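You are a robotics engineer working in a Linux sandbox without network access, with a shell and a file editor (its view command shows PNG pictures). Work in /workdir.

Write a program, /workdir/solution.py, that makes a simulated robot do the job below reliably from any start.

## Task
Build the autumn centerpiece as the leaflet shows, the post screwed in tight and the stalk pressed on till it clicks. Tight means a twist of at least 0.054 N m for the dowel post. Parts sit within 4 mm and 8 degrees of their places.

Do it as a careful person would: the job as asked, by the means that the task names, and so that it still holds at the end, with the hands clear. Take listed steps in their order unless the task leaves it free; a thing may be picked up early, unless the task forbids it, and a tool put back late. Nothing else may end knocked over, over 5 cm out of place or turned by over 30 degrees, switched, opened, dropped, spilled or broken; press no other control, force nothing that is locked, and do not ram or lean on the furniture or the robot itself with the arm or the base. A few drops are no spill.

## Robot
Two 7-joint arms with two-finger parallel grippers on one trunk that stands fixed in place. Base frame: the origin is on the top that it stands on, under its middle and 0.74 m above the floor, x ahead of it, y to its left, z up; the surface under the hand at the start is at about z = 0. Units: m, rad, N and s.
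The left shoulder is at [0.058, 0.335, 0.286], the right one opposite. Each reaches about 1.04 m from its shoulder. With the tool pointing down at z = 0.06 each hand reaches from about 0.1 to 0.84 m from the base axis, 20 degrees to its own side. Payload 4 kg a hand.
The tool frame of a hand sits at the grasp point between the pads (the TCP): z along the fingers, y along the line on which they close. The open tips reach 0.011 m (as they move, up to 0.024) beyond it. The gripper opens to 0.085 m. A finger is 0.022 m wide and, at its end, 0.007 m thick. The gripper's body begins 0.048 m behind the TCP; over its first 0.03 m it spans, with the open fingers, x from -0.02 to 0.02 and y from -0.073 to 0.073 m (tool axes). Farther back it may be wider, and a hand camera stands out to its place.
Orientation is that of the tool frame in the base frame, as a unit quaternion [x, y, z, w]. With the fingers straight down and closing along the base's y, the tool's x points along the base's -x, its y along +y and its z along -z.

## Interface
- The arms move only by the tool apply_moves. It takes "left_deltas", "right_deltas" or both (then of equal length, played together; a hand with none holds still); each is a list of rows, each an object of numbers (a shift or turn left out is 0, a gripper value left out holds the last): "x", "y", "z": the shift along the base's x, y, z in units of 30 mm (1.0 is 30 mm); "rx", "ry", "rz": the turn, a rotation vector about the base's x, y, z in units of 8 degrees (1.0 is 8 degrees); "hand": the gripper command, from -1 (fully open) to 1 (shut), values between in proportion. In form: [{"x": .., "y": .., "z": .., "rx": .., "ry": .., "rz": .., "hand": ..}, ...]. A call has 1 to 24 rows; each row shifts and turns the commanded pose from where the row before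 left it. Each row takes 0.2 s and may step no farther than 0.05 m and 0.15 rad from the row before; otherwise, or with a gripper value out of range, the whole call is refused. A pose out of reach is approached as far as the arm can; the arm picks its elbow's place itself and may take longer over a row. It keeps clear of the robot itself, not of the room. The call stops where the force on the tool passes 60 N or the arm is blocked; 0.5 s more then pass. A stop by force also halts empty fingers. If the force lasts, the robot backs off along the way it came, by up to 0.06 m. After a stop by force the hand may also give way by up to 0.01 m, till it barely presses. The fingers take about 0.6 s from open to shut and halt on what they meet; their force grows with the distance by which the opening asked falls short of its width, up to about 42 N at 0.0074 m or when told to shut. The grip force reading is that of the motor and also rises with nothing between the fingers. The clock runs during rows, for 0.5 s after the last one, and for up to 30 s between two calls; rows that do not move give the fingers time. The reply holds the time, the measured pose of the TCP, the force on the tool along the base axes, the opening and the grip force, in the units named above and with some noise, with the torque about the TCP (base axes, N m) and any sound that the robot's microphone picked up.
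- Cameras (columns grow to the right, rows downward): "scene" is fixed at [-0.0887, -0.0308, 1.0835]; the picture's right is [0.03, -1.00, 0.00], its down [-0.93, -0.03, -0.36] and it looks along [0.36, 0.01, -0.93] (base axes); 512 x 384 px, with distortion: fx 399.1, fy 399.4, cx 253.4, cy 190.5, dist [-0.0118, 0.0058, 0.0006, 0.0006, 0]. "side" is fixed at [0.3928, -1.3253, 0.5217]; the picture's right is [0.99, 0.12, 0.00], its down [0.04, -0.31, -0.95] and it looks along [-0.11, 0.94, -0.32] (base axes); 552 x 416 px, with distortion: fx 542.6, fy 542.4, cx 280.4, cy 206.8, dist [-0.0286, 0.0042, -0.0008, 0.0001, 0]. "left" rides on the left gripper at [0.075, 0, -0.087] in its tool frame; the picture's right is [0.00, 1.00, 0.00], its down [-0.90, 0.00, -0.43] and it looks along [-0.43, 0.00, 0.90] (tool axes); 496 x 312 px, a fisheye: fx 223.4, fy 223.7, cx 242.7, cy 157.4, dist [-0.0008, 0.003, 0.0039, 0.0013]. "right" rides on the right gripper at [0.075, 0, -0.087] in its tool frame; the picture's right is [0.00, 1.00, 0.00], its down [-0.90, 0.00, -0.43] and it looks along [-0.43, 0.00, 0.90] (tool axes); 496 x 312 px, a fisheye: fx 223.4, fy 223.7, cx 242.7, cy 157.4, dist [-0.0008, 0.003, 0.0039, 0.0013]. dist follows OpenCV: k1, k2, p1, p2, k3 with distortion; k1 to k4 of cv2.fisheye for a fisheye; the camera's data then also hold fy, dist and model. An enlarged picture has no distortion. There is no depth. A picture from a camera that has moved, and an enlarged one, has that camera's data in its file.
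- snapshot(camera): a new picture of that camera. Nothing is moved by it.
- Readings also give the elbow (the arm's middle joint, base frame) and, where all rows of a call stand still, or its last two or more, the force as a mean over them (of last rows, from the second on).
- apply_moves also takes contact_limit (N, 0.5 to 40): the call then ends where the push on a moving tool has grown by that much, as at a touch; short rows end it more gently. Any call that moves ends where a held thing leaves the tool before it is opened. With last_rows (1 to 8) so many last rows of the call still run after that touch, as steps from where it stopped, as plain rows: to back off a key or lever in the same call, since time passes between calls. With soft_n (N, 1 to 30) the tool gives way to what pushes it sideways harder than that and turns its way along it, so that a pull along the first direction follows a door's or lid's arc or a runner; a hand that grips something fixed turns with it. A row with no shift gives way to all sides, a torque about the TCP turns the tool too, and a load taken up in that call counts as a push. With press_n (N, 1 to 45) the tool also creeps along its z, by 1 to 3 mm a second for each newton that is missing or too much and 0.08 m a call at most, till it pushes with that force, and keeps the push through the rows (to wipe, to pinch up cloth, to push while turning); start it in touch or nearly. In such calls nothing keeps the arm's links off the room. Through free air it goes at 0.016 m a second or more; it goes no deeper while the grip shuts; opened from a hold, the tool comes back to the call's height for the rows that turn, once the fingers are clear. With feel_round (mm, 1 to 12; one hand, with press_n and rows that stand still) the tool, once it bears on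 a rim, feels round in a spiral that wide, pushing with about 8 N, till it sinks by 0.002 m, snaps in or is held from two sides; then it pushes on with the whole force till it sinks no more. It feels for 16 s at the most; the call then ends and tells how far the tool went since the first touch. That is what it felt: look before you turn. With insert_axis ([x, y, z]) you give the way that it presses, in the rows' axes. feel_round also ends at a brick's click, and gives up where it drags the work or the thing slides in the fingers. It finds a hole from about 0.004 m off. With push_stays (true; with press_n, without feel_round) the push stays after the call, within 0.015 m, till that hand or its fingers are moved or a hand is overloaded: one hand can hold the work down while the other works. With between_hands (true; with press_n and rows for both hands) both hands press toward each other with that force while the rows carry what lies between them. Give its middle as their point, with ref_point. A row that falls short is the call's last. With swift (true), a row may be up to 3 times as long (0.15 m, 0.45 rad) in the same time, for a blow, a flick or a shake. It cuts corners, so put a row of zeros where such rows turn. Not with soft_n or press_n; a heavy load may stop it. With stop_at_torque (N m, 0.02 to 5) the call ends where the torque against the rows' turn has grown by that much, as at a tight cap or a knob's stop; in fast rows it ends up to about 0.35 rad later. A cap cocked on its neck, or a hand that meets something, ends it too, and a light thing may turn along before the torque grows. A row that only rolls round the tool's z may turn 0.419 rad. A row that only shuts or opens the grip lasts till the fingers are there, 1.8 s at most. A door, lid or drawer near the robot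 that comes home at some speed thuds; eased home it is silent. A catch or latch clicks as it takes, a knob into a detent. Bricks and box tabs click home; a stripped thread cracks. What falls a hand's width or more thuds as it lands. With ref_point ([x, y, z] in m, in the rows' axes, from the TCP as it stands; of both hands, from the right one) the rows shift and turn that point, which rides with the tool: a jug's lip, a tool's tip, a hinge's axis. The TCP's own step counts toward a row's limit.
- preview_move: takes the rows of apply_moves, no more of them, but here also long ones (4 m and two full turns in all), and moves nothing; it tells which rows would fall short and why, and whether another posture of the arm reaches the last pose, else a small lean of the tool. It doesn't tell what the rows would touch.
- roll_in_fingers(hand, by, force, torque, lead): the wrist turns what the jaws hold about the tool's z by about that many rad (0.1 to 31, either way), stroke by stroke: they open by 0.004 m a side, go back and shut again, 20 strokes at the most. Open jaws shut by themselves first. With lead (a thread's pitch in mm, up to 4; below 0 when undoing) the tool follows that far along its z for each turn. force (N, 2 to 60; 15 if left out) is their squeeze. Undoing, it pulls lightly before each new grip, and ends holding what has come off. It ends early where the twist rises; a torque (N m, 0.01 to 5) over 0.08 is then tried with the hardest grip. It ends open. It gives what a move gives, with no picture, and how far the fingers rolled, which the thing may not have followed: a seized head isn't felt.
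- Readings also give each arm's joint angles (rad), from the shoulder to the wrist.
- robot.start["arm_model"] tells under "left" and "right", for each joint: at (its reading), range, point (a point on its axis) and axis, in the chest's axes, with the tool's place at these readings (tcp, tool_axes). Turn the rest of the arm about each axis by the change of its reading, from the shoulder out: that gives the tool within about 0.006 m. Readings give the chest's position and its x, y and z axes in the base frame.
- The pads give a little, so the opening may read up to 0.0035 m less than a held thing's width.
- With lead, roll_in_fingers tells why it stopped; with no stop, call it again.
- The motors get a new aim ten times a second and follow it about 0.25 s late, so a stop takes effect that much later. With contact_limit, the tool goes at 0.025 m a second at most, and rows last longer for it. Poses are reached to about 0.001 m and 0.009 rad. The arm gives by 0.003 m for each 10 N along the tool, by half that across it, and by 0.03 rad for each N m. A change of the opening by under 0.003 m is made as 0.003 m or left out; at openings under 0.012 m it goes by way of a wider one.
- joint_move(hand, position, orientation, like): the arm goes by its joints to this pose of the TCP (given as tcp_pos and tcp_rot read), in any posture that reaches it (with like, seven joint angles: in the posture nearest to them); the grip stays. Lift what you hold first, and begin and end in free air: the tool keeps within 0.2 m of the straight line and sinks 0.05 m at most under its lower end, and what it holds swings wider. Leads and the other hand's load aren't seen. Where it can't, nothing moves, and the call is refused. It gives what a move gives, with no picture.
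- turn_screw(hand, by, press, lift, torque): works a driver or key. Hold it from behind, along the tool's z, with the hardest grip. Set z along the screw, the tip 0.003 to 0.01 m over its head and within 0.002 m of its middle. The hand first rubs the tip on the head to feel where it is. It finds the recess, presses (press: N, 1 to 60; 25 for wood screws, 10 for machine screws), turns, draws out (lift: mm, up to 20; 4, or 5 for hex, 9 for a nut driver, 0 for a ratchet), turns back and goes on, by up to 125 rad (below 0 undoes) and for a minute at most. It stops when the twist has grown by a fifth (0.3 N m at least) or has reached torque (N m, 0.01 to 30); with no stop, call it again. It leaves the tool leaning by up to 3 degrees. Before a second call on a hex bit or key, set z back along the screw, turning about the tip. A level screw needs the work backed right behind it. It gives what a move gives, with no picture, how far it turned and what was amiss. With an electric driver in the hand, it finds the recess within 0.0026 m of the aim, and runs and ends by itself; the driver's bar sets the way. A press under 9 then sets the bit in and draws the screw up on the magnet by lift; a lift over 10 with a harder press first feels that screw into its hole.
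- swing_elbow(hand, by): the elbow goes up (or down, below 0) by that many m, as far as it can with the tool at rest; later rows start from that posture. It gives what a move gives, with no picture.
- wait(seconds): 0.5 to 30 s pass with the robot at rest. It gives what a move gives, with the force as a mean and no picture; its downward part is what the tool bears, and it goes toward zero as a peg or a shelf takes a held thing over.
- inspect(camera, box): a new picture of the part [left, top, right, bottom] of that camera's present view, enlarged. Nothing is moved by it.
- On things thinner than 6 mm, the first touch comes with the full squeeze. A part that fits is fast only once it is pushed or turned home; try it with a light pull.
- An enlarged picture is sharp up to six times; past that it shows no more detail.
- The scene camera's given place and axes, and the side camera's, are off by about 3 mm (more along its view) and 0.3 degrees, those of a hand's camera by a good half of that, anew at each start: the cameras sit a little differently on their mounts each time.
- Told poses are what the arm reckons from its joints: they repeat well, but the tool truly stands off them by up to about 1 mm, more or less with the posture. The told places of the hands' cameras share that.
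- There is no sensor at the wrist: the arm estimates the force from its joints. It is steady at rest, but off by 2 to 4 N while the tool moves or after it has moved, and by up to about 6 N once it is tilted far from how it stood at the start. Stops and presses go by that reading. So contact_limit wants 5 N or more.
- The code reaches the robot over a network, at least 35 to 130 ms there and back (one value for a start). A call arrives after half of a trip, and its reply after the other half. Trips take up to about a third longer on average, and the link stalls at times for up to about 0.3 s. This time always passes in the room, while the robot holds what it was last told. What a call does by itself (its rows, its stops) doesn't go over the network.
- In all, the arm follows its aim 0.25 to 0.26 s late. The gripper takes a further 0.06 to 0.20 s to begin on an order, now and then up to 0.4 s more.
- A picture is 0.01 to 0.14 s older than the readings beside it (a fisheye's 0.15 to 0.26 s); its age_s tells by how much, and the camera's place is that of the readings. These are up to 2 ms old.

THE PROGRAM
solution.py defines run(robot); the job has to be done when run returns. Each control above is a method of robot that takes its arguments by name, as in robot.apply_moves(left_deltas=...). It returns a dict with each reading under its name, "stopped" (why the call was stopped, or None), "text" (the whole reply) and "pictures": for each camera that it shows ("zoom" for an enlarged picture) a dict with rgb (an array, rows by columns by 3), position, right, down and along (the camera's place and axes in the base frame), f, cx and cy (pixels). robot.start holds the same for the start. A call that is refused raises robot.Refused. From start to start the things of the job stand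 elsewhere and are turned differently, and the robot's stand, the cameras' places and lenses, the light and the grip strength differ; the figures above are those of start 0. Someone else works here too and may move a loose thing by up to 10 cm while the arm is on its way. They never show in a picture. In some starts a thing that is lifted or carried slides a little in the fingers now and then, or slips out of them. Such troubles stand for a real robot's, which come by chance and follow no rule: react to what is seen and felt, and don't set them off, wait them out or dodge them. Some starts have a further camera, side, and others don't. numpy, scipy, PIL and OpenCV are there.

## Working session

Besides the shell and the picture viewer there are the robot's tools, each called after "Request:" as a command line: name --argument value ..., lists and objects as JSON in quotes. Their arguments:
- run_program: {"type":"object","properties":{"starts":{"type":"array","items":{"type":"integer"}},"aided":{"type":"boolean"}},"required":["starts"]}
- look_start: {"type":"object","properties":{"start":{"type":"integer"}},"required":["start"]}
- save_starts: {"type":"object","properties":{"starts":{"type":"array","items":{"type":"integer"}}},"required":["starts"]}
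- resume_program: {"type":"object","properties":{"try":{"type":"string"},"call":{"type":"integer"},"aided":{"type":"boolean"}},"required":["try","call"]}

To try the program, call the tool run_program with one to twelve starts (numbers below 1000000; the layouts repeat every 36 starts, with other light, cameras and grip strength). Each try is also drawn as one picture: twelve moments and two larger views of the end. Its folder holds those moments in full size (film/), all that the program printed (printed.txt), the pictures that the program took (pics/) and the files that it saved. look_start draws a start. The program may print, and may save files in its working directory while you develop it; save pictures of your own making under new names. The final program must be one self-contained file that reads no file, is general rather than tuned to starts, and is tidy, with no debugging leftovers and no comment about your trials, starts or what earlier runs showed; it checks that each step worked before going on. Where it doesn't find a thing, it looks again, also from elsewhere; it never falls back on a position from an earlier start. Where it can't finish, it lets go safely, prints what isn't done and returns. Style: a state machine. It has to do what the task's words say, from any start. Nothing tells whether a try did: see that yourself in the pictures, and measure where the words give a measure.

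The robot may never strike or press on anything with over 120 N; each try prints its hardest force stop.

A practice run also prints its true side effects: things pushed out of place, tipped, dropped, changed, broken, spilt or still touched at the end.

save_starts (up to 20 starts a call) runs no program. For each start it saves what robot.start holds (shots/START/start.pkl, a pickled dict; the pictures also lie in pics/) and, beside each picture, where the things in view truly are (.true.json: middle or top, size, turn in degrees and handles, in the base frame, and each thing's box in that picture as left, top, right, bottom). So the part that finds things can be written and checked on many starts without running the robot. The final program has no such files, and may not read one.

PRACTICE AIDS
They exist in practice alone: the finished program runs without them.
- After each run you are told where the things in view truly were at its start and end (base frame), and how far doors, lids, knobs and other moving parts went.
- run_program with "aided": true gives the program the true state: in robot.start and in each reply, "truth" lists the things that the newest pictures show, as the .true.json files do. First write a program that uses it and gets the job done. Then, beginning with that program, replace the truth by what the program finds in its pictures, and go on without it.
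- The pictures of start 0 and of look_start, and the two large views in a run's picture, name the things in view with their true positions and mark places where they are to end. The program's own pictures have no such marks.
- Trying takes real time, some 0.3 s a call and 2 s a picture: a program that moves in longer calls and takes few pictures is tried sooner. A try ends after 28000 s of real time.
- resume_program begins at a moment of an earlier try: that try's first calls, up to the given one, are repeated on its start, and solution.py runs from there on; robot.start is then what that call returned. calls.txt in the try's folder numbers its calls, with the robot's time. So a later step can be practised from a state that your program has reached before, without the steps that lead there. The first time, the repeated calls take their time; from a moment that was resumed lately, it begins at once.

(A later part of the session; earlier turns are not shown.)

```bash
cd /workdir; cat src/d1_room.py src/d2_find.py; tail -12 src/c0_colours.py
```

```text
# ---------------------------------------------------------------- room for the hand

def fingertip(width):
    """How far the fingertips reach beyond the TCP at an opening."""
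    return (24.3 - 57.15 * (1 - np.cos(np.arcsin((width / MM / 2 - 5) / 57.15)))) * MM


def bar(start, end, radius):
    """Balls (x, y, z, radius) along a line."""
    count = int(np.linalg.norm(np.subtract(end, start)) / max(radius, 7)) + 2
    return np.c_[np.linspace(start, end, count), np.full(count, radius)]


@lru_cache(64)
def hand_balls(width, tips_only=False):
    """The gripper with its camera and wrist as balls in the tool frame."""
    y, z = width / MM / 2, fingertip(width) / MM
    knuckle = (55 + 0.18 * y, -63 - 0.56 * y)
    half = [bar((-11, y, z), (11, y, z), 0), bar((-11, y + 7, z), (11, y + 7, z), 0)]
    if tips_only:
        return np.vstack(half + [tip * [1, -1, 1, 1] for tip in half]) * MM
    for x in (-11, 0, 11):
        half += [bar((x, y, z), (x, y, z - 38), 0), bar((x, y + 12.5, z - 6), (x, y + 12.5, z - 40), 0),
                 bar((x * 0.64, y + 7, z - 43), (x * 0.64, y + 25, z - 50), 7),
                 bar((x * 0.64, y + 25, z - 50), (x * 0.64, *knuckle), 7),
                 bar((x * 1.23, y + 7, z - 43), (x * 1.23, 12.7, -77), 6)]
    half += [bar((0, *knuckle), (0, 30, -90), 12)]
    across = [(0, -60, 8, 12), (0, -78, 22, 20), (-10, -98, 14, 20), (10, -98, 14, 20),   # palm
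              (-48, -88, 12, 5), (-37, -88, 12, 5), (-48, -101, 12, 5), (-48, -114, 12, 5),
              (68, -95, 18, 4), (77, -91, 18, 4), (85, -88, 18, 4), (90, -96, 18, 4),     # camera
              (94, -104, 18, 4), (72, -106, 18, 6), (60, -113, 12, 4), (49, -118, 12, 4), (40, -124, 12, 4),
              (47, -152, 36, 10), (67, -152, 36, 10)]
    half += [bar((x, 0, z), (x, reach, z), radius) for x, z, reach, radius in across]
    rim = [(32 * np.cos(a), 32 * np.sin(a), -108, 6) for a in np.linspace(0, np.pi, 13)]
    half = np.vstack(half + [rim])
    wrist = bar((0, 0, -140), (0, 0, -310), 42)
    return np.vstack([half, half[half[:, 1] > 0] * [1, -1, 1, 1], wrist]) * MM


def part_balls(part):
    """A part as balls, in the frame that its pose is given in."""
    kind = part.kind
    if kind.flat:
        reach = kind.radius - kind.width / 4
        local = [(x, y, kind.height / 2, 0.006) for x in np.linspace(-reach, reach, 5)
                 for y in (-kind.width / 2, kind.width / 2)]
    else:
        heights = np.linspace(0, kind.height, 8)
        local = [(0, 0, z, kind.radius_at(z)) for z in heights]
    local = np.array(local)
    return np.c_[part.pose.out(local[:, :3]), local[:, 3]]


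def prism(middle, top, radius=0.0, half=(0.0, 0.0), yaw=0.0):
    """An upright obstacle: a rectangle grown by a radius, solid from its top down."""
    return [middle[0], middle[1], yaw, half[0], half[1], radius, top]


def part_prisms(part):
    kind, pose = part.kind, part.pose
    lean = np.hypot(*pose.axis[:2])
    if kind.flat:
        along = pose.axes[:, 0]
        return [prism(pose.p, part.middle[2] + kind.height / 2 + lean * kind.radius, kind.width / 2,
                      (kind.radius - kind.width / 2, 0), np.arctan2(along[1], along[0]))]
    if lean < 0.1:
        z, r, _ = kind.profile.T
        z = z if pose.axis[2] > 0 else kind.height - z
        foot = part.middle[2] - kind.height / 2
        return [prism(part.middle, foot + z[r >= share * kind.radius].max() + gap, share * kind.radius)
                for share, gap in ((1.0, 0.004), (0.7, 0.002), (0.3, 0.0))]
    edges = np.linspace(0, kind.height, 5)
    prisms = []
    for low, high in zip(edges, edges[1:]):
        radius = kind.radius_at(np.linspace(low, high, 9)).max()
        middle, flat = pose.out([0, 0, (low + high) / 2]), radius * abs(pose.axis[2])
        top = middle[2] + radius * lean + (high - low) / 2 * abs(pose.axis[2])
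        prisms.append(prism(middle, top, flat, ((high - low) / 2 * lean, radius - flat),
                            np.arctan2(pose.axis[1], pose.axis[0])))
    return prisms


def placed_balls(balls, places, axes):
    """Balls of the tool frame at many poses: (pose, ball, 3) and their radii."""
    return places[:, None] + np.einsum('nij,kj->nki', axes, balls[:, :3]), balls[:, 3]


def beside(points, obstacle):
    """Level distance of points from a prism's side."""
    x, y, yaw, half_x, half_y, radius, _ = obstacle
    dx, dy = points[..., 0] - x, points[..., 1] - y
    along = abs(dx * np.cos(yaw) + dy * np.sin(yaw)) - half_x
    across = abs(dy * np.cos(yaw) - dx * np.sin(yaw)) - half_y
    inside = np.minimum(np.maximum(along, across), 0)
    return np.hypot(np.maximum(along, 0), np.maximum(across, 0)) + inside - radius


def clearances(points, radii, prisms):
    """(pose, prism): the gap between the balls of each pose and each prism."""
    gaps = np.full((len(points), len(prisms)), 0.05)
    lowest = (points[..., 2] - radii).min(0)
    for i, obstacle in enumerate(prisms):
        low = lowest < obstacle[-1] + 0.03
        if low.any():
            side, above = beside(points[:, low], obstacle), points[:, low, 2] - obstacle[-1]
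            gap = np.hypot(np.maximum(side, 0), np.maximum(above, 0)) + np.minimum(np.maximum(side, above), 0)
            gaps[:, i] = np.minimum((gap - radii[low]).min(1), 0.05)
    return gaps


# Furnishings, from the middle of the tray that they stand on: x, y, half side, top, and what they are made for.
TRAY_BLOCKS = {
    'left': [(95, 0, 14, 31, POST), (95, 72, 18, 26, CANDLE), (-3, 72, 13, 26, CONE), (-95, 72, 13, 26, RED)],
    'right': [(95, -50, 18, 26, CANDLE), (92, 45, 13, 26, CONE), (-98, 0, 13, 26, YELLOW), (-98, -75, 13, 26, PINK)]}
TRAY_RISERS = {'left': (-5, -39, 18), 'right': (-3, 59, 18)}
LEAFLET_WIDTH, LEAFLET_SLOPE = 0.423, 1.42


@dataclass
class Room:
    """What the hands have to keep clear of."""
    trays: dict = field(default_factory=dict)     # side: pose of its middle
    plank: Pose = None
    leaflet_y: float = None
    loose: list = field(default_factory=list)
    built: list = field(default_factory=list)
    mirages: list = field(default_factory=list)   # sightings that a closer look did not bear out

    @property
    def leaflet_x(self):
        """Of the leaflet's front edge, which runs along the back of the trays."""
        return np.mean([tray.p[0] for tray in self.trays.values()]) + 0.168

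    @property
    def shelf_y(self):
        """Of the edge of the shelf on the left wall."""
        return self.trays['left'].p[1] + 0.31 if 'left' in self.trays else 0.46

    def furniture(self):
        prisms = [prism((0, 0), 0, 5.0), prism((0, 0), 0.09, 0.055), prism((0.04, 0), 0.11, 0, (0.04, 0.033)),
                  prism((0.059, 0.335), 0.28, 0.05), prism((0.059, -0.335), 0.28, 0.05)]
        for side, tray in self.trays.items():
            yaw = yaw_of(tray.axes)
            prisms.append(prism(tray.p, TRAY.height, 0.01, TRAY.outline.max(0) - 0.01, yaw))
            prisms += [prism(tray.out([x * MM, y * MM, 0]), top * MM, 0, (half * MM, half * MM), yaw)
                       for x, y, half, top, _ in TRAY_BLOCKS[side]]
        if 'left' in self.trays:
            x, y, _ = self.trays['left'].p
            prisms.append(prism((x + 0.095, y + 0.27), 0.115, 0.02, (0.165, 0.105)))      # basket
            prisms.append(prism((x + 0.48, 0), 1.0, 0, (0.1, 2.0)))                        # wall
            if self.leaflet_y is not None:
                steps = np.array([0, 5, 12, 22, 35, 52, 72, 95, 120, 148, 178]) * MM
                prisms += [prism((self.leaflet_x + 0.1 + front, self.leaflet_y), 0.003 + LEAFLET_SLOPE * back, 0,
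                                 (0.1, LEAFLET_WIDTH / 2 + 0.002)) for front, back in zip(steps, steps[1:])]
        if self.plank is not None:
            prisms.append(prism(self.plank.p, PLANK.height, 0.02, PLANK.outline.max(0) - 0.02, yaw_of(self.plank.axes)))
        return prisms

    def obstacles(self, without=None):
        prisms = self.furniture()
        for part in self.loose + self.built:
            if part is not without:
                prisms += part_prisms(part)
        return np.array(prisms)

    def floor(self, point):
        """The height of the table, tray, riser or plank at a point."""
        boards = [(TRAY, tray) for tray in self.trays.values()] + [(PLANK, self.plank)] * (self.plank is not None)
        heights = [kind.height for kind, pose in boards if (abs(pose.into(point)[:2]) < kind.outline.max(0)).all()]
        heights += [riser.p[2] for riser in self.risers() if np.linalg.norm((riser.p - point)[:2]) < 0.015]
        return max(heights, default=0.0)

    def risers(self):
        """The poses in which a leaf lies on a tray's riser."""
        return [tray @ Pose(np.multiply(TRAY_RISERS[side], MM), spin(np.pi / 2 * UP))
                for side, tray in self.trays.items()]

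    def sockets(self, kind):
        """The poses in which a long part stands in a tray's block, or the post loose in the plank."""
        poses = [tray @ Pose([x * MM, y * MM, TRAY.height]) for side, tray in self.trays.items()
                 for x, y, _, _, owner in TRAY_BLOCKS[side] if owner is kind]
        return poses + [self.plank @ Pose(np.r_[HOLES['post'][:2], 24] * MM)] * (kind is POST)

    def hidden(self, eye, point):
        """Whether tall furniture stands between the eye and a point, or over it."""
        line = np.linspace(point, eye, 40)
        return any(((beside(line, obstacle) < 0) & (line[:, 2] < obstacle[-1])).any()
                   for obstacle in self.furniture() if obstacle[-1] > PLANK.height + 0.002)

    def move_plank(self, pose):
        """The plank has shifted, and with it what is built on it."""
        pose = Pose([*pose.p[:2], 0], spin(yaw_of(pose.axes) * UP))
        for part in self.built:
            part.pose = pose @ self.plank.inverse() @ part.pose
        self.plank = pose

    def rise(self, balls, places, axes, margin):
        """For each pose, how far the balls must rise (or may sink, below 0) to pass over everything by a margin."""
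        points, radii = placed_balls(balls, places, axes)
        rise = np.full(len(points), -1.0)
        for obstacle in self.obstacles():
            if obstacle[-1] < 0.27:
                near = beside(points, obstacle) < radii + margin
                rise = np.maximum(rise, np.where(near, obstacle[-1] + margin + radii - points[..., 2], -1).max(1))
        return rise


# ---------------------------------------------------------------- finding things

SEEN = 0.85             # the least score of a fit that counts as a sighting
SOCKET_CREDIT = 0.15    # for a long part that stands in its block
TRAY_WOOD = (0.47, -0.01, 5.2)      # its warmth, tint and lightness
GRID = 0.004
TABLE_X, TABLE_Y = np.arange(0.0, 0.6, GRID), np.arange(-0.7, 0.62, GRID)


def pad_edges(hand, opening):
    """The edges of the two finger pads that the hand's camera sees."""
    y, z = opening / MM / 2, fingertip(opening) / MM
    lines = [((11, 1.6, -33), (11, 1.6, -5)), ((11, 6.8, -33), (11, 6.8, -5)), ((-11, 0.15, -35), (-11, 0.15, -5)),
             ((11, 2.5, -1.7), (11, 6, -1.7)), ((11, 2.5, -36.1), (11, 6, -36.1)), ((-7, 0, 0), (7, 0, 0))]
    pieces = []
    for line in lines:
        for side in (1, -1):
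            start, end = hand.out((np.array(line) + [0, y, z]) * [1, side, 1] * MM)
            pieces.append(make_edges(np.linspace(start, end, 12), unit(end - start), hand.axes[:, 0], 0.0001, False))
    return joined(pieces)


def find_board(kind, pictures, yaws, where=True):
    """A rough pose of a plank or tray: where its outline has its colour inside and not outside."""
    xs, ys = np.meshgrid(TABLE_X, TABLE_Y, indexing='ij')
    chance = colour_at(np.dstack([xs, ys, np.full_like(xs, kind.height)]), kind.colours, pictures)
    chance = np.nan_to_num(chance - 0.4).astype(np.float32)
    span = GRID * np.arange(-52, 53)
    offsets = np.dstack(np.meshgrid(span, span, indexing='ij'))
    best = (-np.inf, None)
    for yaw in yaws:
        side = beside(offsets, prism((0, 0), 0, 0, kind.outline.max(0), yaw))
        template = np.where(side < -0.025, 0.3, np.where(side < 0, 1.0, -1.0 * (side < 0.025)))
        match = np.where(where, cv2.filter2D(chance, -1, template, borderType=cv2.BORDER_CONSTANT), -np.inf)
        if match.max() > best[0]:
            best = (match.max(), Pose([xs.flat[match.argmax()], ys.flat[match.argmax()], 0], spin(yaw * UP)))
    return best[1]


def find_tray(side, pictures):
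    rough = find_board(TRAY, pictures, [0.0], TABLE_Y > 0 if side == 'left' else TABLE_Y < 0)
    return fit_part(TRAY, rough, freedom((5, 5, 0), (0, 0, 1.2)), pictures)


def colour_cast(trays, pictures):
    """By how much the trays' wood looks other than it should in the pictures of one camera."""
    spread = np.random.default_rng(0).uniform([-0.13, -0.1, TRAY.height], [0.13, 0.1, TRAY.height], (400, 3))
    points, looks = np.vstack([tray.out(spread) for tray in trays]), []
    for picture in pictures:
        shown = sample(picture.looks() + picture.cast, picture.project(points)[None] / 2)[0]
        looks += list(shown[picture.shows(points)])
    return np.r_[np.median(looks, 0)[:3] - TRAY_WOOD, 0] * [0.6, 1, 0.7, 0] if looks else 0.0


def find_plank(pictures):
    """Both ways round are tried; the holes tell them apart."""
    rough = find_board(PLANK, pictures, np.arange(0, 180, 4) * DEG)
    rough = fit_part(PLANK, rough, freedom((5, 5, 0), (0, 0, 2)), pictures).pose
    fits = [fit_part(PLANK, rough @ Pose([0, 0, 0], spin(yaw * UP)), freedom((1, 1, 0), (0, 0, 0.3)), pictures)
            for yaw in (0.0, np.pi)]
    return max(fits, key=lambda found: found.support)


def find_leaflet(room, pictures):
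    """The y of the leaflet's middle."""
    zs, ys = np.meshgrid(np.arange(0.01, 0.16, GRID), TABLE_Y, indexing='ij')
    sheet = np.dstack([room.leaflet_x + zs / LEAFLET_SLOPE, ys, zs])
    chance = np.nan_to_num(colour_at(sheet, ('paper', 'cream'), pictures) - 0.25).sum(0)
    return TABLE_Y[ndimage.uniform_filter1d(chance, int(LEAFLET_WIDTH / GRID), mode='constant').argmax()]


@dataclass
class Spot:
    """A patch of a kind's colour and size in a picture."""
    strength: float
    picture: Picture
    pixel: np.ndarray

    def at(self, room, height):
        """The point that it shows, so high over the table or whatever lies there."""
        floor = room.floor(self.picture.at_height(self.pixel, height + TRAY.height / 2))
        return self.picture.at_height(self.pixel, height + floor)

    def shows(self, part):
        eye = self.picture.camera.p
        return part.covers(eye, self.picture.at_height(self.pixel[None], 0.0))[0]


def spots(kind, pictures, room):
    """Where the kind may be, the likeliest place first."""
    found = []
    for picture in pictures if kind.colours else ():
        zoom = 400 / picture.scale(picture.focus)
        chance = cv2.resize(picture.colour(kind.colours), None, fx=zoom, fy=zoom, interpolation=cv2.INTER_AREA)
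        blur = 400 * np.sqrt(kind.body.var(0).sum() / 3) * 1.4
        patch = cv2.GaussianBlur(chance, (0, 0), blur) - cv2.GaussianBlur(chance, (0, 0), 2 * blur)
        for row, column in np.argwhere((patch > 0.08) & (patch == ndimage.maximum_filter(patch, 7))):
            pixel = (np.array([column, row]) + 0.5) / zoom - 0.5
            inset = min(*pixel, *(picture.size - pixel)) * zoom / (2.5 * blur)
            found.append(Spot(patch[row, column] * min(inset, 1), picture, pixel))
    kept = []
    for spot in sorted(found, key=lambda spot: -spot.strength):
        point = spot.at(room, kind.bulk[2])
        on_table = -0.06 < point[0] < 0.66 and abs(point[1]) < 0.75
        if on_table and spot.picture.shows(point) and not room.hidden(spot.picture.camera.p, point):
            if all(np.linalg.norm(point - other.at(room, kind.bulk[2])) > 0.025 for other in kept):
                kept.append(spot)
    return kept


def resting_freedom(kind, pose, shift=3.5):
    """The motions that a fit may make from a guess of how a part rests."""
    turn = (2, 2, 12) if kind.flat else (3, 3, 0) if abs(pose.axis[2]) > 0.99 else (16, 10, 0)
    return np.c_[freedom((shift, shift, shift)), freedom(turn=turn, axes=pose.axes)]


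def resting_poses(kind, spot, room, raised):
    """The ways in which the kind may rest at a spot."""
    for lean in kind.rests:
        for yaw in range(0, 180, 30) if kind.flat else [0] if np.sin(lean) < 0.1 else range(0, 360, 45):
            axes = spin(yaw * DEG * UP) @ spin([0, lean, 0])
            bulk = spot.at(room, kind.depth_under(lean)) if raised is None else raised
            yield Pose(bulk - axes @ kind.bulk, axes)


def triangulated(kind, spot, pictures):
    """The point on the line of sight to a spot where all the pictures show the kind's colour."""
    line = spot.picture.at_height(spot.pixel, np.arange(0.0, 0.17, 0.001)[:, None])
    cloud = line[:, None] + (kind.body - kind.bulk)
    shown = np.min([np.nan_to_num(colour_at(cloud, kind.colours, [picture])).mean(1) for picture in pictures], 0)
    return line[ndimage.gaussian_filter1d(shown, 3).argmax()]


def best_views(kind, point, pictures):
    """The pictures that show most of the kind's colour round a point."""
    fills = np.array([fill_of(Part(kind, Pose(point - kind.bulk)), [picture]) for picture in pictures])
    return [pictures[i] for i in np.argsort(-fills)[:3] if fills[i] >= 0.6 * fills.max()]


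def likelihood(found):
    """Parts mostly stand upright, and seldom on their heads."""
    return found.score + 0.1 * found.pose.axis[2]


def fit_at(kind, spot, pictures, room, stereo):
    """The pose that best explains a spot."""
    raised = triangulated(kind, spot, pictures) if stereo else None
    views = pictures if stereo else best_views(kind, spot.at(room, kind.bulk[2]), pictures)
    rough = [fit_part(kind, pose, resting_freedom(kind, pose), views, effort=0.4)
             for pose in resting_poses(kind, spot, room, raised)]
    fits = [fit_part(kind, found.pose, 0.6 * resting_freedom(kind, found.pose), views)
            for found in sorted(rough, key=likelihood)[-3:]]
    return max(fits, key=likelihood)


def fit_in_socket(kind, socket, pictures):
    views = [picture for picture in pictures if picture.shows(socket.out(kind.bulk))]
    block = Part(BLOCK, socket)
    return fit_part(kind, socket, freedom((2.5, 2.5, 1), (1.2, 1.2, 0)), views, socket.p, [block])


def sightings(kind, pictures, room, count, stereo=False):
    """Fits for the likeliest places of a kind in the pictures, best first."""
    fits = [fit_in_socket(kind, socket, pictures) for socket in room.sockets(kind)
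            if kind.height > 0.1 and any(picture.shows(socket.out(kind.bulk)) for picture in pictures)]
    for found in fits:
        found.support += SOCKET_CREDIT
    places = [spot for spot in spots(kind, pictures, room) if not any(spot.shows(part) for part in room.built)]
    fits += [fit_at(kind, spot, pictures, room, stereo) for spot in places[:count]]
    return sorted((found for found in fits if found.score > SEEN), key=lambda found: -found.score)


def overlap(part, other):
    return np.linalg.norm(part.pose.out(part.kind.bulk) - other.pose.out(other.kind.bulk)) < 0.022


def take_stock(wanted, pictures, room):
    """Adds the wanted kinds that the pictures show to the room's loose parts, each place going to its best fit."""
    wanted = list(wanted)
    fits = [(found.score, Part(kind, found.pose)) for kind in dict.fromkeys(wanted)
            for found in sightings(kind, pictures, room, wanted.count(kind) + 1)]
    for _, part in sorted(fits, key=lambda pair: -pair[0]):
        known = room.loose + room.built + [other for other in room.mirages if other.kind is part.kind]
        if part.kind in wanted and not any(overlap(part, other) for other in known):
            wanted.remove(part.kind)
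            room.loose.append(part)
]


def colour_shares(looks):
    """For each colour, a map of the chance that a pixel has it."""
    names, weights, middles, spreads = (np.array(column) for column in zip(*SWATCHES))
    terms = np.hstack([middles, np.full_like(middles, -0.5)]) / np.tile(spreads, 2) ** 2
    fits = terms.astype(np.float32) @ np.dstack([looks, looks ** 2]).reshape(-1, 8).T
    fits += (weights - 0.5 * ((middles / spreads) ** 2).sum(1))[:, None].astype(np.float32)
    fits = np.exp(np.maximum(fits - fits.max(0), -30))
    fits /= fits.sum(0)
    return {name: fits[names == name].sum(0).reshape(looks.shape[:2]) for name in set(names)}
```

```bash
cd /workdir; cat src/e_arm.py src/f_plan.py
```

```text
# ---------------------------------------------------------------- the arms

OPEN = 0.085
TOUCH, PUSH = 8, 13      # N: what ends a move that should be free, and one that seats a part
UPPER_ARM, FOREARM, WRIST = 0.4208, 0.3144, 0.3095


def camera_pose(data):
    axes = np.array([data['right'], data['down'], data['along']]).T
    return Pose(data['position'], Rotation.from_matrix(axes).as_matrix())


def rows_between(start, poses):
    rows = []
    for pose in poses:
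        step = np.r_[(pose.p - start.p) / 0.03, rotvec(pose.axes @ start.axes.T) / (8 * DEG)]
        rows.append(dict(zip(('x', 'y', 'z', 'rx', 'ry', 'rz'), map(float, step))))
        start = pose
    return rows


def straight(start, end, step=0.045):
    count = max(np.linalg.norm(end.p - start.p) / step,
                np.linalg.norm(rotvec(end.axes @ start.axes.T)) / 0.14, 1)
    count = int(np.ceil(count))
    return [start.toward(end, (i + 1) / count) for i in range(count)]


class Posture:
    """An arm with its elbow up, at one pose or many.

    Its values: the wrist's azimuth, elevation and distance from the shoulder, and the wrist's roll, bend and twist.
    """

    def __init__(self, arm, values):
        self.arm, self.values = arm, values
        self.azimuth, self.elevation, self.distance, self.roll, self.bend, self.twist = values.T

    @classmethod
    def of(cls, arm, places, axes):
        x, y, z = (places - WRIST * axes[..., 2] - arm.shoulder).T
        wrist = [np.arctan2(y, x), np.arctan2(z, np.hypot(x, y)), np.sqrt(x * x + y * y + z * z)]
        hand = cls(arm, np.array(2 * wrist).T).forearm().swapaxes(-1, -2) @ axes
        turn = np.arctan2(hand[..., 2, 1], -hand[..., 2, 0])
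        return cls(arm, np.array(wrist + [np.arctan2(hand[..., 1, 2], hand[..., 0, 2]),
                                          np.arccos(np.clip(hand[..., 2, 2], -1, 1)), wrap(np.pi + arm.sign * turn)]).T)

    def angle_of(self, link, other):
        """Between a link of the arm and the line from the shoulder to the wrist."""
        return np.arccos(np.clip((link ** 2 + self.distance ** 2 - other ** 2) / (2 * link * self.distance), -1, 1))

    def forearm(self):
        pitch = np.pi / 2 - self.elevation + self.angle_of(FOREARM, UPPER_ARM)
        return Rotation.from_euler('ZY', np.array([self.azimuth, pitch]).T).as_matrix()

    def point(self, distance, elevation):
        direction = heading(self.azimuth).T * np.cos(elevation) + np.multiply.outer(UP, np.sin(elevation))
        return self.arm.shoulder + (distance * direction).T

    def elbow(self):
        return self.point(UPPER_ARM, self.elevation + self.angle_of(UPPER_ARM, FOREARM))

    def tool(self):
        hand = np.array([self.roll, self.bend, self.arm.sign * (self.twist - np.pi)]).T
        axes = self.forearm() @ Rotation.from_euler('ZYZ', hand).as_matrix()
        return self.point(self.distance, self.elevation) + WRIST * axes[..., 2], axes

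    def joints(self):
        upper, lower = self.angle_of(UPPER_ARM, FOREARM), self.angle_of(FOREARM, UPPER_ARM)
        return np.array([-self.arm.sign * self.azimuth, np.pi / 2 - self.elevation - upper, 0.0, upper + lower,
                         self.arm.sign * self.roll, self.bend, self.twist])

    def margin(self, room):
        """How far it is from the nearest limit of a joint and from the shelf; 1 is at ease."""
        outermost = np.maximum(self.elbow()[..., 1], self.point(self.distance, self.elevation)[..., 1])
        return np.min([(self.distance - 0.262) / 0.04, (0.715 - self.distance) / 0.04,
                       (self.distance * np.cos(self.elevation) - 0.1) / 0.05, (2.6 - abs(self.azimuth)) / 0.2,
                       (2.4 - abs(self.roll)) / 0.4, (1.98 - self.bend) / 0.15, (self.bend - 0.25) / 0.2,
                       (2.87 - abs(self.twist)) / 0.25, (room.shelf_y - 0.04 - outermost) / 0.04], axis=0)

    def strain(self, room):
        """A cost that grows toward those limits, and is infinite beyond them."""
        margin = self.margin(room)
        return np.where(margin > 0, np.exp(-2 * np.maximum(margin, 0)), np.inf)


class Arm:
    """One arm: its readings, the pose last asked of it, and what it holds."""

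    def __init__(self, robot, side):
        self.robot, self.side = robot, side
        self.sign = 1 if side == 'left' else -1
        self.shoulder = np.array([0.059, 0.335 * self.sign, 0.286])
        self.other = None
        self.load = None             # the held part, with its pose in the tool frame
        self.clicks = 0
        self.read(robot.start)
        self.aim = self.pose
        self.lens = robot.start['pictures'][side]
        self.mount = self.pose.inverse() @ camera_pose(self.lens)

    def read(self, reply):
        def reading(name):
            return np.array(reply[f'{self.side}_{name}'], float)
        self.pose = Pose(reading('tcp_pos'), Rotation.from_quat(reading('tcp_rot')).as_matrix())
        self.joints, self.elbow, self.force = reading('joint angles'), reading('elbow'), reading('wrist_force')
        self.width = float(reading('grip_width'))

    def call(self, control, **arguments):
        """Runs a control. After a stop, or a control that moves by itself, the aim is where the tool is."""
        reply = getattr(self.robot, control)(**arguments)
        self.read(reply)
        self.other.read(reply)
        self.clicks += any(line.startswith('heard') and ('snap' in line or 'click' in line)
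                           for line in reply['text'].splitlines())
        if reply['stopped'] or control != 'apply_moves':
            self.aim = self.pose
        return reply

    def play(self, poses, opening=None, **options):
        """Runs through the poses, one a row. Returns the last reply."""
        rows = rows_between(self.aim, poses)
        if opening is not None:
            rows[0]['hand'] = float(np.clip(1 - 2 * opening / OPEN, -1, 1))
        for first in range(0, len(rows), 24):
            self.aim = poses[min(first + 24, len(poses)) - 1]
            reply = self.call('apply_moves', **{f'{self.side}_deltas': rows[first:first + 24]}, **options)
            if reply['stopped']:
                break
        return reply

    def slide(self, target, step=0.045, **options):
        return self.play(straight(self.aim, target, step) + [target], **options)

    def set_fingers(self, opening):
        row = {'hand': float(np.clip(1 - 2 * opening / OPEN, -1, 1))}
        return self.call('apply_moves', **{f'{self.side}_deltas': [row]})

    def picture(self, box, focus):
        data = self.robot.inspect(camera=self.side, box=[int(edge) for edge in box])['pictures']['zoom']
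        tool = Pose(self.pose.p, camera_pose(data).axes @ self.mount.axes.T)
        return Picture(data, tool @ self.mount, tool, self.width, focus, self.load and self.held())

    def pixels(self, points):
        """Where points of the tool frame show in the fisheye picture."""
        seen = self.mount.into(points)
        angle = np.arctan2(np.linalg.norm(seen[..., :2], axis=-1, keepdims=True), seen[..., 2:])
        return [self.lens['cx'], self.lens['cy']] + self.lens['f'] * angle * unit(seen[..., :2])

    def would_see(self, pose, points):
        """Whether the camera sees the points past the fingers and their load, with the tool at a pose."""
        points, eye = pose.into(points), self.mount.p
        pixels = self.pixels(points)
        within = ((pixels > 15) & (pixels < np.array(self.lens['rgb'].shape[1::-1]) - 15)).all(-1)
        return within & ~behind_fingers(eye, points, self.width) & ~self.load.covers(eye, points)

    def look(self, point, reach):
        """An enlarged picture of what lies within reach of a point."""
        point_in_hand = self.pose.into(point)
        half = np.clip(self.lens['f'] * np.arctan(reach / np.linalg.norm(point_in_hand - self.mount.p)), 42, 150)
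        middle = np.clip(self.pixels(point_in_hand), half, np.array(self.lens['rgb'].shape[1::-1]) - half)
        return self.picture(np.r_[middle - half, middle + half], point)

    def look_wide(self):
        """Two enlarged pictures of the table beyond the fingers."""
        camera = self.pose @ self.mount
        sight = camera.axes @ [0, -0.3, 1]
        focus = camera.p + sight * (0.03 - camera.p[2]) / sight[2]
        x, y = self.lens['cx'], self.lens['cy']
        return [self.picture([left, y - 147, left + 170, y + 23], focus) for left in (x - 155, x - 15)]

    def calibrate(self):
        """Finds where the camera truly sits from where it sees the finger pads."""
        pictures = []
        for opening in (0.03, 0.06):
            self.set_fingers(opening)
            pictures.append(self.look(self.pose.out([0, 0, 0.003]), opening / 2 + 0.016))
        found = fit(lambda now, picture: pad_edges(picture.tool.shifted(now.p), picture.opening), (), Pose([0, 0, 0]),
                    self.pose.p, freedom((1.8, 1.3, 2.2), axes=self.pose.axes), pictures, effort=3)
        if found.support > 0.6:
            self.mount = self.mount.shifted(-found.pose.p @ self.pose.axes)
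        self.set_fingers(OPEN)

    def held(self):
        """The held part as it stands in the room."""
        return Part(self.load.kind, self.pose @ self.load.pose)

    def balls(self):
        hand = hand_balls(min(max(self.width, 0), OPEN))
        return hand if self.load is None else np.vstack([hand, part_balls(self.load)])

    def posture(self, places, axes):
        return Posture.of(self, places, axes)

    def route(self, start, end, room):
        """Straight up, across by the arm's joints and above everything, and straight down."""
        first, last = (self.posture(pose.p, pose.axes).values for pose in
                       (self.clear_of(room, start), self.clear_of(room, end)))
        if start is self.aim:
            first[5] = self.joints[6] + wrap(first[5] - self.joints[6])
        count = int(np.linalg.norm((last - first) / [0.07, 0.09, 0.035, 0.1, 0.1, 0.12])) + 2
        places, axes = Posture(self, np.linspace(first, last, count)).tool()
        needed = places[:, 2] + room.rise(self.balls(), places, axes, 0.022)
        needed = ndimage.maximum_filter1d(needed, 5, mode='nearest')
        hill = np.minimum(np.maximum.accumulate(needed), np.maximum.accumulate(needed[::-1])[::-1])
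        places[:, 2] = np.maximum(places[:, 2], hill)
        across = [Pose(*pair) for pair in zip(places, axes)]
        stops = [start, across[0], *across, across[-1], end, end]
        return [pose for pair in zip(stops, stops[1:]) for pose in straight(*pair)]

    def reaches(self, room, *ends):
        """Whether the arm can go from where it is to these poses, one after the other."""
        poses = [pose for pair in zip((self.aim, *ends), ends) for pose in self.route(*pair, room)]
        posture = self.posture(np.array([pose.p for pose in poses]), np.array([pose.axes for pose in poses]))
        margin = posture.margin(room)
        if margin.min() < min(-0.3, margin[0] - 0.1):
            return False
        picks = sorted(set(np.linspace(len(poses) - 1, 0, 24).round().astype(int)))
        rows = rows_between(self.aim, [poses[i] for i in picks])
        try:
            return 'fall short' not in self.robot.preview_move(**{f'{self.side}_deltas': rows})['text']
        except self.robot.Refused:
            return False

    def travel(self, end, room, opening=None):
        """Follows a route in short legs, and keeps the elbow up between them."""
        if np.linalg.norm(self.aim.p - self.pose.p) > 0.003:
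            self.aim = self.pose
        poses = self.route(self.aim, end, room)
        for leg in np.array_split(poses, (len(poses) + 13) // 14):
            if np.linalg.norm(self.elbow - self.posture(self.pose.p, self.pose.axes).elbow()) > 0.055:
                self.call('swing_elbow', hand=self.side, by=0.2)
            self.expect_at(leg[-1], self.play([*leg, leg[-1]], opening))

    def unwind(self, pose):
        """Goes to a high pose by the joints, out of whatever posture the arm has got into."""
        self.slide(self.pose.raised(max(pose.p[2] - self.pose.p[2], 0)))
        self.call('joint_move', hand=self.side, position=pose.p.tolist(),
                  orientation=Rotation.from_matrix(pose.axes).as_quat().tolist(),
                  like=self.posture(pose.p, pose.axes).joints().tolist())

    def go(self, end, step=0.02, **options):
        """A straight move that must get there."""
        self.expect_at(end, self.slide(end, step, **options))

    def dock(self, target, gap, tip=(0, 0, 0)):
        """Comes to a gap above the target. Returns the aim that makes up for the arm's miss at a point of the tool."""
        self.go(target.raised(gap), contact_limit=TOUCH)
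        return target.shifted(target.raised(gap).out(tip) - self.pose.out(tip))

    def clear_of(self, room, pose, margin=0.015):
        """The pose, raised as far as needed for the hand and its load to be above everything."""
        return pose.raised(max(room.rise(self.balls(), pose.p[None], pose.axes[None], margin)[0], 0))

    def expect_at(self, pose, reply):
        if reply['stopped']:
            raise Trouble(f"the {self.side} arm was stopped on its way: {reply['stopped']}")
        off = np.linalg.norm(self.pose.p - pose.p) + 0.1 * np.linalg.norm(rotvec(self.pose.axes @ pose.axes.T))
        if off > 0.008:
            self.aim = self.pose
            raise Trouble(f'the {self.side} arm fell short by {off:.3f} m')


# ---------------------------------------------------------------- choosing viewpoints and grips

STRIDE = 0.045          # to either side, between two looks at one thing
ALL_TILTS = np.array([0, 20, -20, 45, -45, 60, -60, 75, -75, 90, -90, 105, -105, 120, -120, 135, -135]) * DEG


@dataclass(eq=False)
class Grip:
    price: float
    pose: Pose             # of the tool in the part's frame
    width: float           # between the pads
    span: float            # that the fingers have to pass


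@dataclass
class Option:
    """A pose of the tool that is free and within reach."""
    cost: float
    pose: Pose
    opening: float = OPEN
    drop: float = 0.0      # how far over its seat the part is let go
    grip: Grip = None


@dataclass
class Plan:
    cost: float
    pick: Option
    place: Option


def nearby(prisms, point, reach=0.35):
    return prisms[[beside(point, obstacle) < reach for obstacle in prisms]]


def crowding(arm, room, balls, places, axes, prisms, gap=0.0005):
    """For each pose, a cost for narrow gaps and strained postures; infinite where the hand doesn't fit."""
    lifted = np.c_[places[:, :2], np.maximum(places[:, 2] + 0.04, np.minimum(places[:, 2] + 0.1, 0.26))]
    cost = arm.posture(places, axes).strain(room) + arm.posture(lifted, axes).strain(room)
    able = np.isfinite(cost)
    if able.any():
        gaps = clearances(*placed_balls(balls, places[able], axes[able]), prisms)
        cost[able] += np.where(gaps.min(1) < gap, np.inf, 3 * np.exp(-np.maximum(gaps, 0) / 0.004).sum(1))
    return cost


def options_of(costs, places, axes, **details):
    return [Option(costs[i], Pose(places[i], axes[i]), **details) for i in np.flatnonzero(np.isfinite(costs))]


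def distinct(options, count):
    """The cheapest options that differ in their direction."""
    kept = []
    for option in sorted(options, key=lambda option: option.cost):
        if len(kept) < count and all(option.pose.axes[:, 1] @ other.pose.axes[:, 1] < 0.9 for other in kept):
            kept.append(option)
    return kept


def viewpoints(arm, room, point, distance, leans, stride=0.0, subject=None):
    """Tool poses from which the camera sees a point, also from a stride to either side, best first."""
    yaws, options = np.arange(0, 360, 15) * DEG, []
    prisms, balls = nearby(room.obstacles(), point, 0.5), arm.balls()
    others = [part for part in room.loose + room.built
              if part is not subject and np.linalg.norm(part.middle - point) < 0.2]
    around = point + 0.018 * heading(np.arange(6) * 60 * DEG)
    for rank, lean in enumerate(leans):
        axes = tool_axes(yaws, lean - 15 * DEG)
        eyes = point - distance * (heading(yaws) * np.sin(lean) - UP * np.cos(lean))
        places = eyes - axes @ arm.mount.p
        costs = 0.7 * rank + 0.1 * abs(arm.posture(places, axes).twist - arm.joints[6])
        for step in {-stride, stride}:
            costs += crowding(arm, room, balls, places + step * axes[..., 1], axes, prisms, gap=0.02)
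            for i in np.flatnonzero(np.isfinite(costs)):
                eye = eyes[i] + step * axes[i, :, 1]
                costs[i] += 5 * room.hidden(eye, point) + 4 * sum(part.covers(eye, around).mean() for part in others)
        options += options_of(costs, places, axes)
    return [option.pose for option in distinct(options, 6)]


def peeks(arm, room, pose, point, side):
    """Tool poses to one side of the given one from which a loaded hand sees round a point, best first."""
    across = unit(pose.axes[:, 1] * [1, 1, 0])
    around = np.vstack([point + radius * heading(np.arange(8) * 45 * DEG) for radius in (0.007, 0.015, 0.025)])
    others = [part for part in room.built if np.linalg.norm((part.middle - point)[:2]) > 0.01]
    options = []
    for aside in (0.03, 0.045, 0.06):
        for ahead in (0.0, 0.025, -0.025, 0.05, -0.05, 0.075, -0.075):
            peek = arm.clear_of(room, pose.shifted(side * aside * across + ahead * np.cross(UP, across)))
            seen = arm.would_see(peek, around)
            for part in others:
                seen &= ~part.covers(peek.out(arm.mount.p), around)
            cost = 4 * np.linalg.norm(peek.p - pose.p) - 6 * min(aside, STRIDE) - 2 * seen.mean()
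            options.append(Option(cost + 0.3 * arm.posture(peek.p, peek.axes).strain(room), peek))
    return [option.pose for option in sorted(options, key=lambda option: option.cost) if np.isfinite(option.cost)]


def turns_of(kind):
    """The turns about its axis that leave a part looking the same."""
    return spin(np.multiply.outer([0, np.pi] if kind.flat else np.arange(0, 360, 7.5) * DEG, UP))


def grips_of(kind, awkward=False):
    """The grips on a kind, cheapest first. Awkward ones hold it at any tilt, off its middle or by its ends."""
    span = kind.width if kind.flat else 2 * kind.radius
    holds = [(0.3 * rank, tool_axes(0.0, tilt), kind.width, span) for rank, tilt in enumerate(kind.tilts)]
    if awkward:
        holds += [(5.0, tool_axes(0.0, tilt), kind.width, span) for tilt in ALL_TILTS if tilt not in kind.tilts]
    if awkward and not kind.flat and kind.height < 0.045:
        holds.append((5.0, spin([np.pi / 2, 0, 0]), kind.height, kind.height + 0.002))
    grips = []
    for price, axes, width, span in holds:
        for depth in {kind.grip_depth, min(kind.grip_depth, 0.004), 0.0015, -0.002 if awkward else 0.0015}:
            for slide in (0.0, 0.006, -0.006, 0.011, -0.011) if awkward else (0.0,):
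                place = kind.grip_at * UP + axes @ [slide, 0, depth - fingertip(width)]
                cost = price + 3 * (1 - depth / kind.grip_depth) + 4 * (depth < 0) + 400 * abs(slide)
                grips.append(Grip(cost, Pose(place, axes), width, span))
    return sorted(grips, key=lambda grip: grip.price)


def tool_poses(kind, pose, grip):
    """Places and axes of the tool for a grip on a part, all round it."""
    frames = pose.axes @ turns_of(kind)
    return pose.p + frames @ grip.pose.p, frames @ grip.pose.axes


def pick_options(arm, room, part, grips):
    """For each grip that can be had on a part, a few ways to take it."""
    prisms = nearby(room.obstacles(without=part), part.middle)
    for grip in grips:
        places, axes = tool_poses(part.kind, part.pose, grip)
        able = (abs(axes[:, 2, 1]) < 0.27) & (axes[:, 2, 2] < -0.5)
        places, axes, options = places[able], axes[able], []
        for spare, price in ((0.005, 1.5), (0.009, 0.5), (0.016, 0.0)):
            if len(places):
                opening = min(grip.span + spare, OPEN)
                balls = np.vstack([hand_balls(opening), hand_balls(grip.width, tips_only=True)])
                costs = crowding(arm, room, balls, places, axes, prisms) + grip.price + price + 4 * abs(axes[:, 2, 1])
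                options += options_of(costs, places, axes, opening=opening, grip=grip)
                places, axes = places[np.isfinite(costs)], axes[np.isfinite(costs)]
        if options:
            yield distinct(options, 4)


def place_options(arm, room, kind, grip, seat, without=None):
    places, axes = tool_poses(kind, seat, grip)
    opening = min(grip.span + 0.008, OPEN)
    balls = np.vstack([hand_balls(grip.width), hand_balls(opening)])
    prisms = nearby(room.obstacles(without), seat.p)
    options = []
    for drop in (0.0, 0.004, 0.008, 0.012) if kind.enters == 0 else (0.0,):
        costs = crowding(arm, room, balls, places + drop * UP, axes, prisms) + 150 * drop
        options += options_of(costs, places + drop * UP, axes, opening=opening, drop=drop)
    return options


def plans(arm, room, part, seat, ways_to_pick):
    """Ways to take a part to a seat in one grip, best first."""
    found = []
    for picks in ways_to_pick:
        for place in distinct(place_options(arm, room, part.kind, picks[0].grip, seat, part), 4):
            for pick in picks:
                twists = [arm.posture(option.pose.p, option.pose.axes).twist for option in (pick, place)]
                found.append(Plan(pick.cost + place.cost + 0.03 * abs(twists[0] - twists[1]), pick, place))
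        if len(found) > 12 and min(plan.cost for plan in found) < picks[0].grip.price + 1:
            break
    return sorted(found, key=lambda plan: plan.cost)


def free_places(arm, room, without, count):
    """The roomiest places on the table or a tray within the arm's easy reach."""
    xs, ys = np.meshgrid(np.arange(0.14, 0.5, 0.02), np.arange(-0.5, 0.5, 0.02))
    points = np.c_[xs.ravel(), ys.ravel(), np.zeros(xs.size)]
    room_around = np.full(len(points), 0.1)
    for obstacle in room.obstacles(without)[1:]:
        side = beside(points, obstacle)
        room_around = np.minimum(room_around, 2 * abs(side) if obstacle[-1] <= TRAY.height else side)
    between = (points[:, 1] < room.trays['left'].p[1] + 0.1) & (points[:, 1] > room.trays['right'].p[1] - 0.1)
    distance = np.linalg.norm((points - arm.shoulder)[:, :2], axis=1)
    worth = np.where(between, room_around - 0.15 * abs(distance - 0.38), -1)
    places = []
    for point in points[np.argsort(-worth)]:
        if len(places) < count and all(np.linalg.norm(point[:2] - other[:2]) > 0.08 for other in places):
            places.append(point + room.floor(point) * UP)
    return places


def stopovers(arm, room, part):
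    """Poses in which a part may be set down to be taken with a better grip, the most helpful first."""
    kind = part.kind
    if kind.flat:
        return [riser for riser in room.risers()
                if all(np.linalg.norm(other.middle - riser.p) > 0.06 for other in room.loose if other is not part)]
    places = free_places(arm, room, part, 3)
    poses = [Pose(place) for place in places] if kind.profile[0, 1] > 0.007 else []
    if kind.rests[1] > 60 * DEG:
        for place in places:
            for yaw in np.arange(0, 360, 60) * DEG:
                axes = spin(yaw * UP) @ spin([0, kind.rests[1], 0])
                poses.append(Pose(place + kind.depth_under(kind.rests[1]) * UP - axes @ kind.bulk, axes))
    return poses
```

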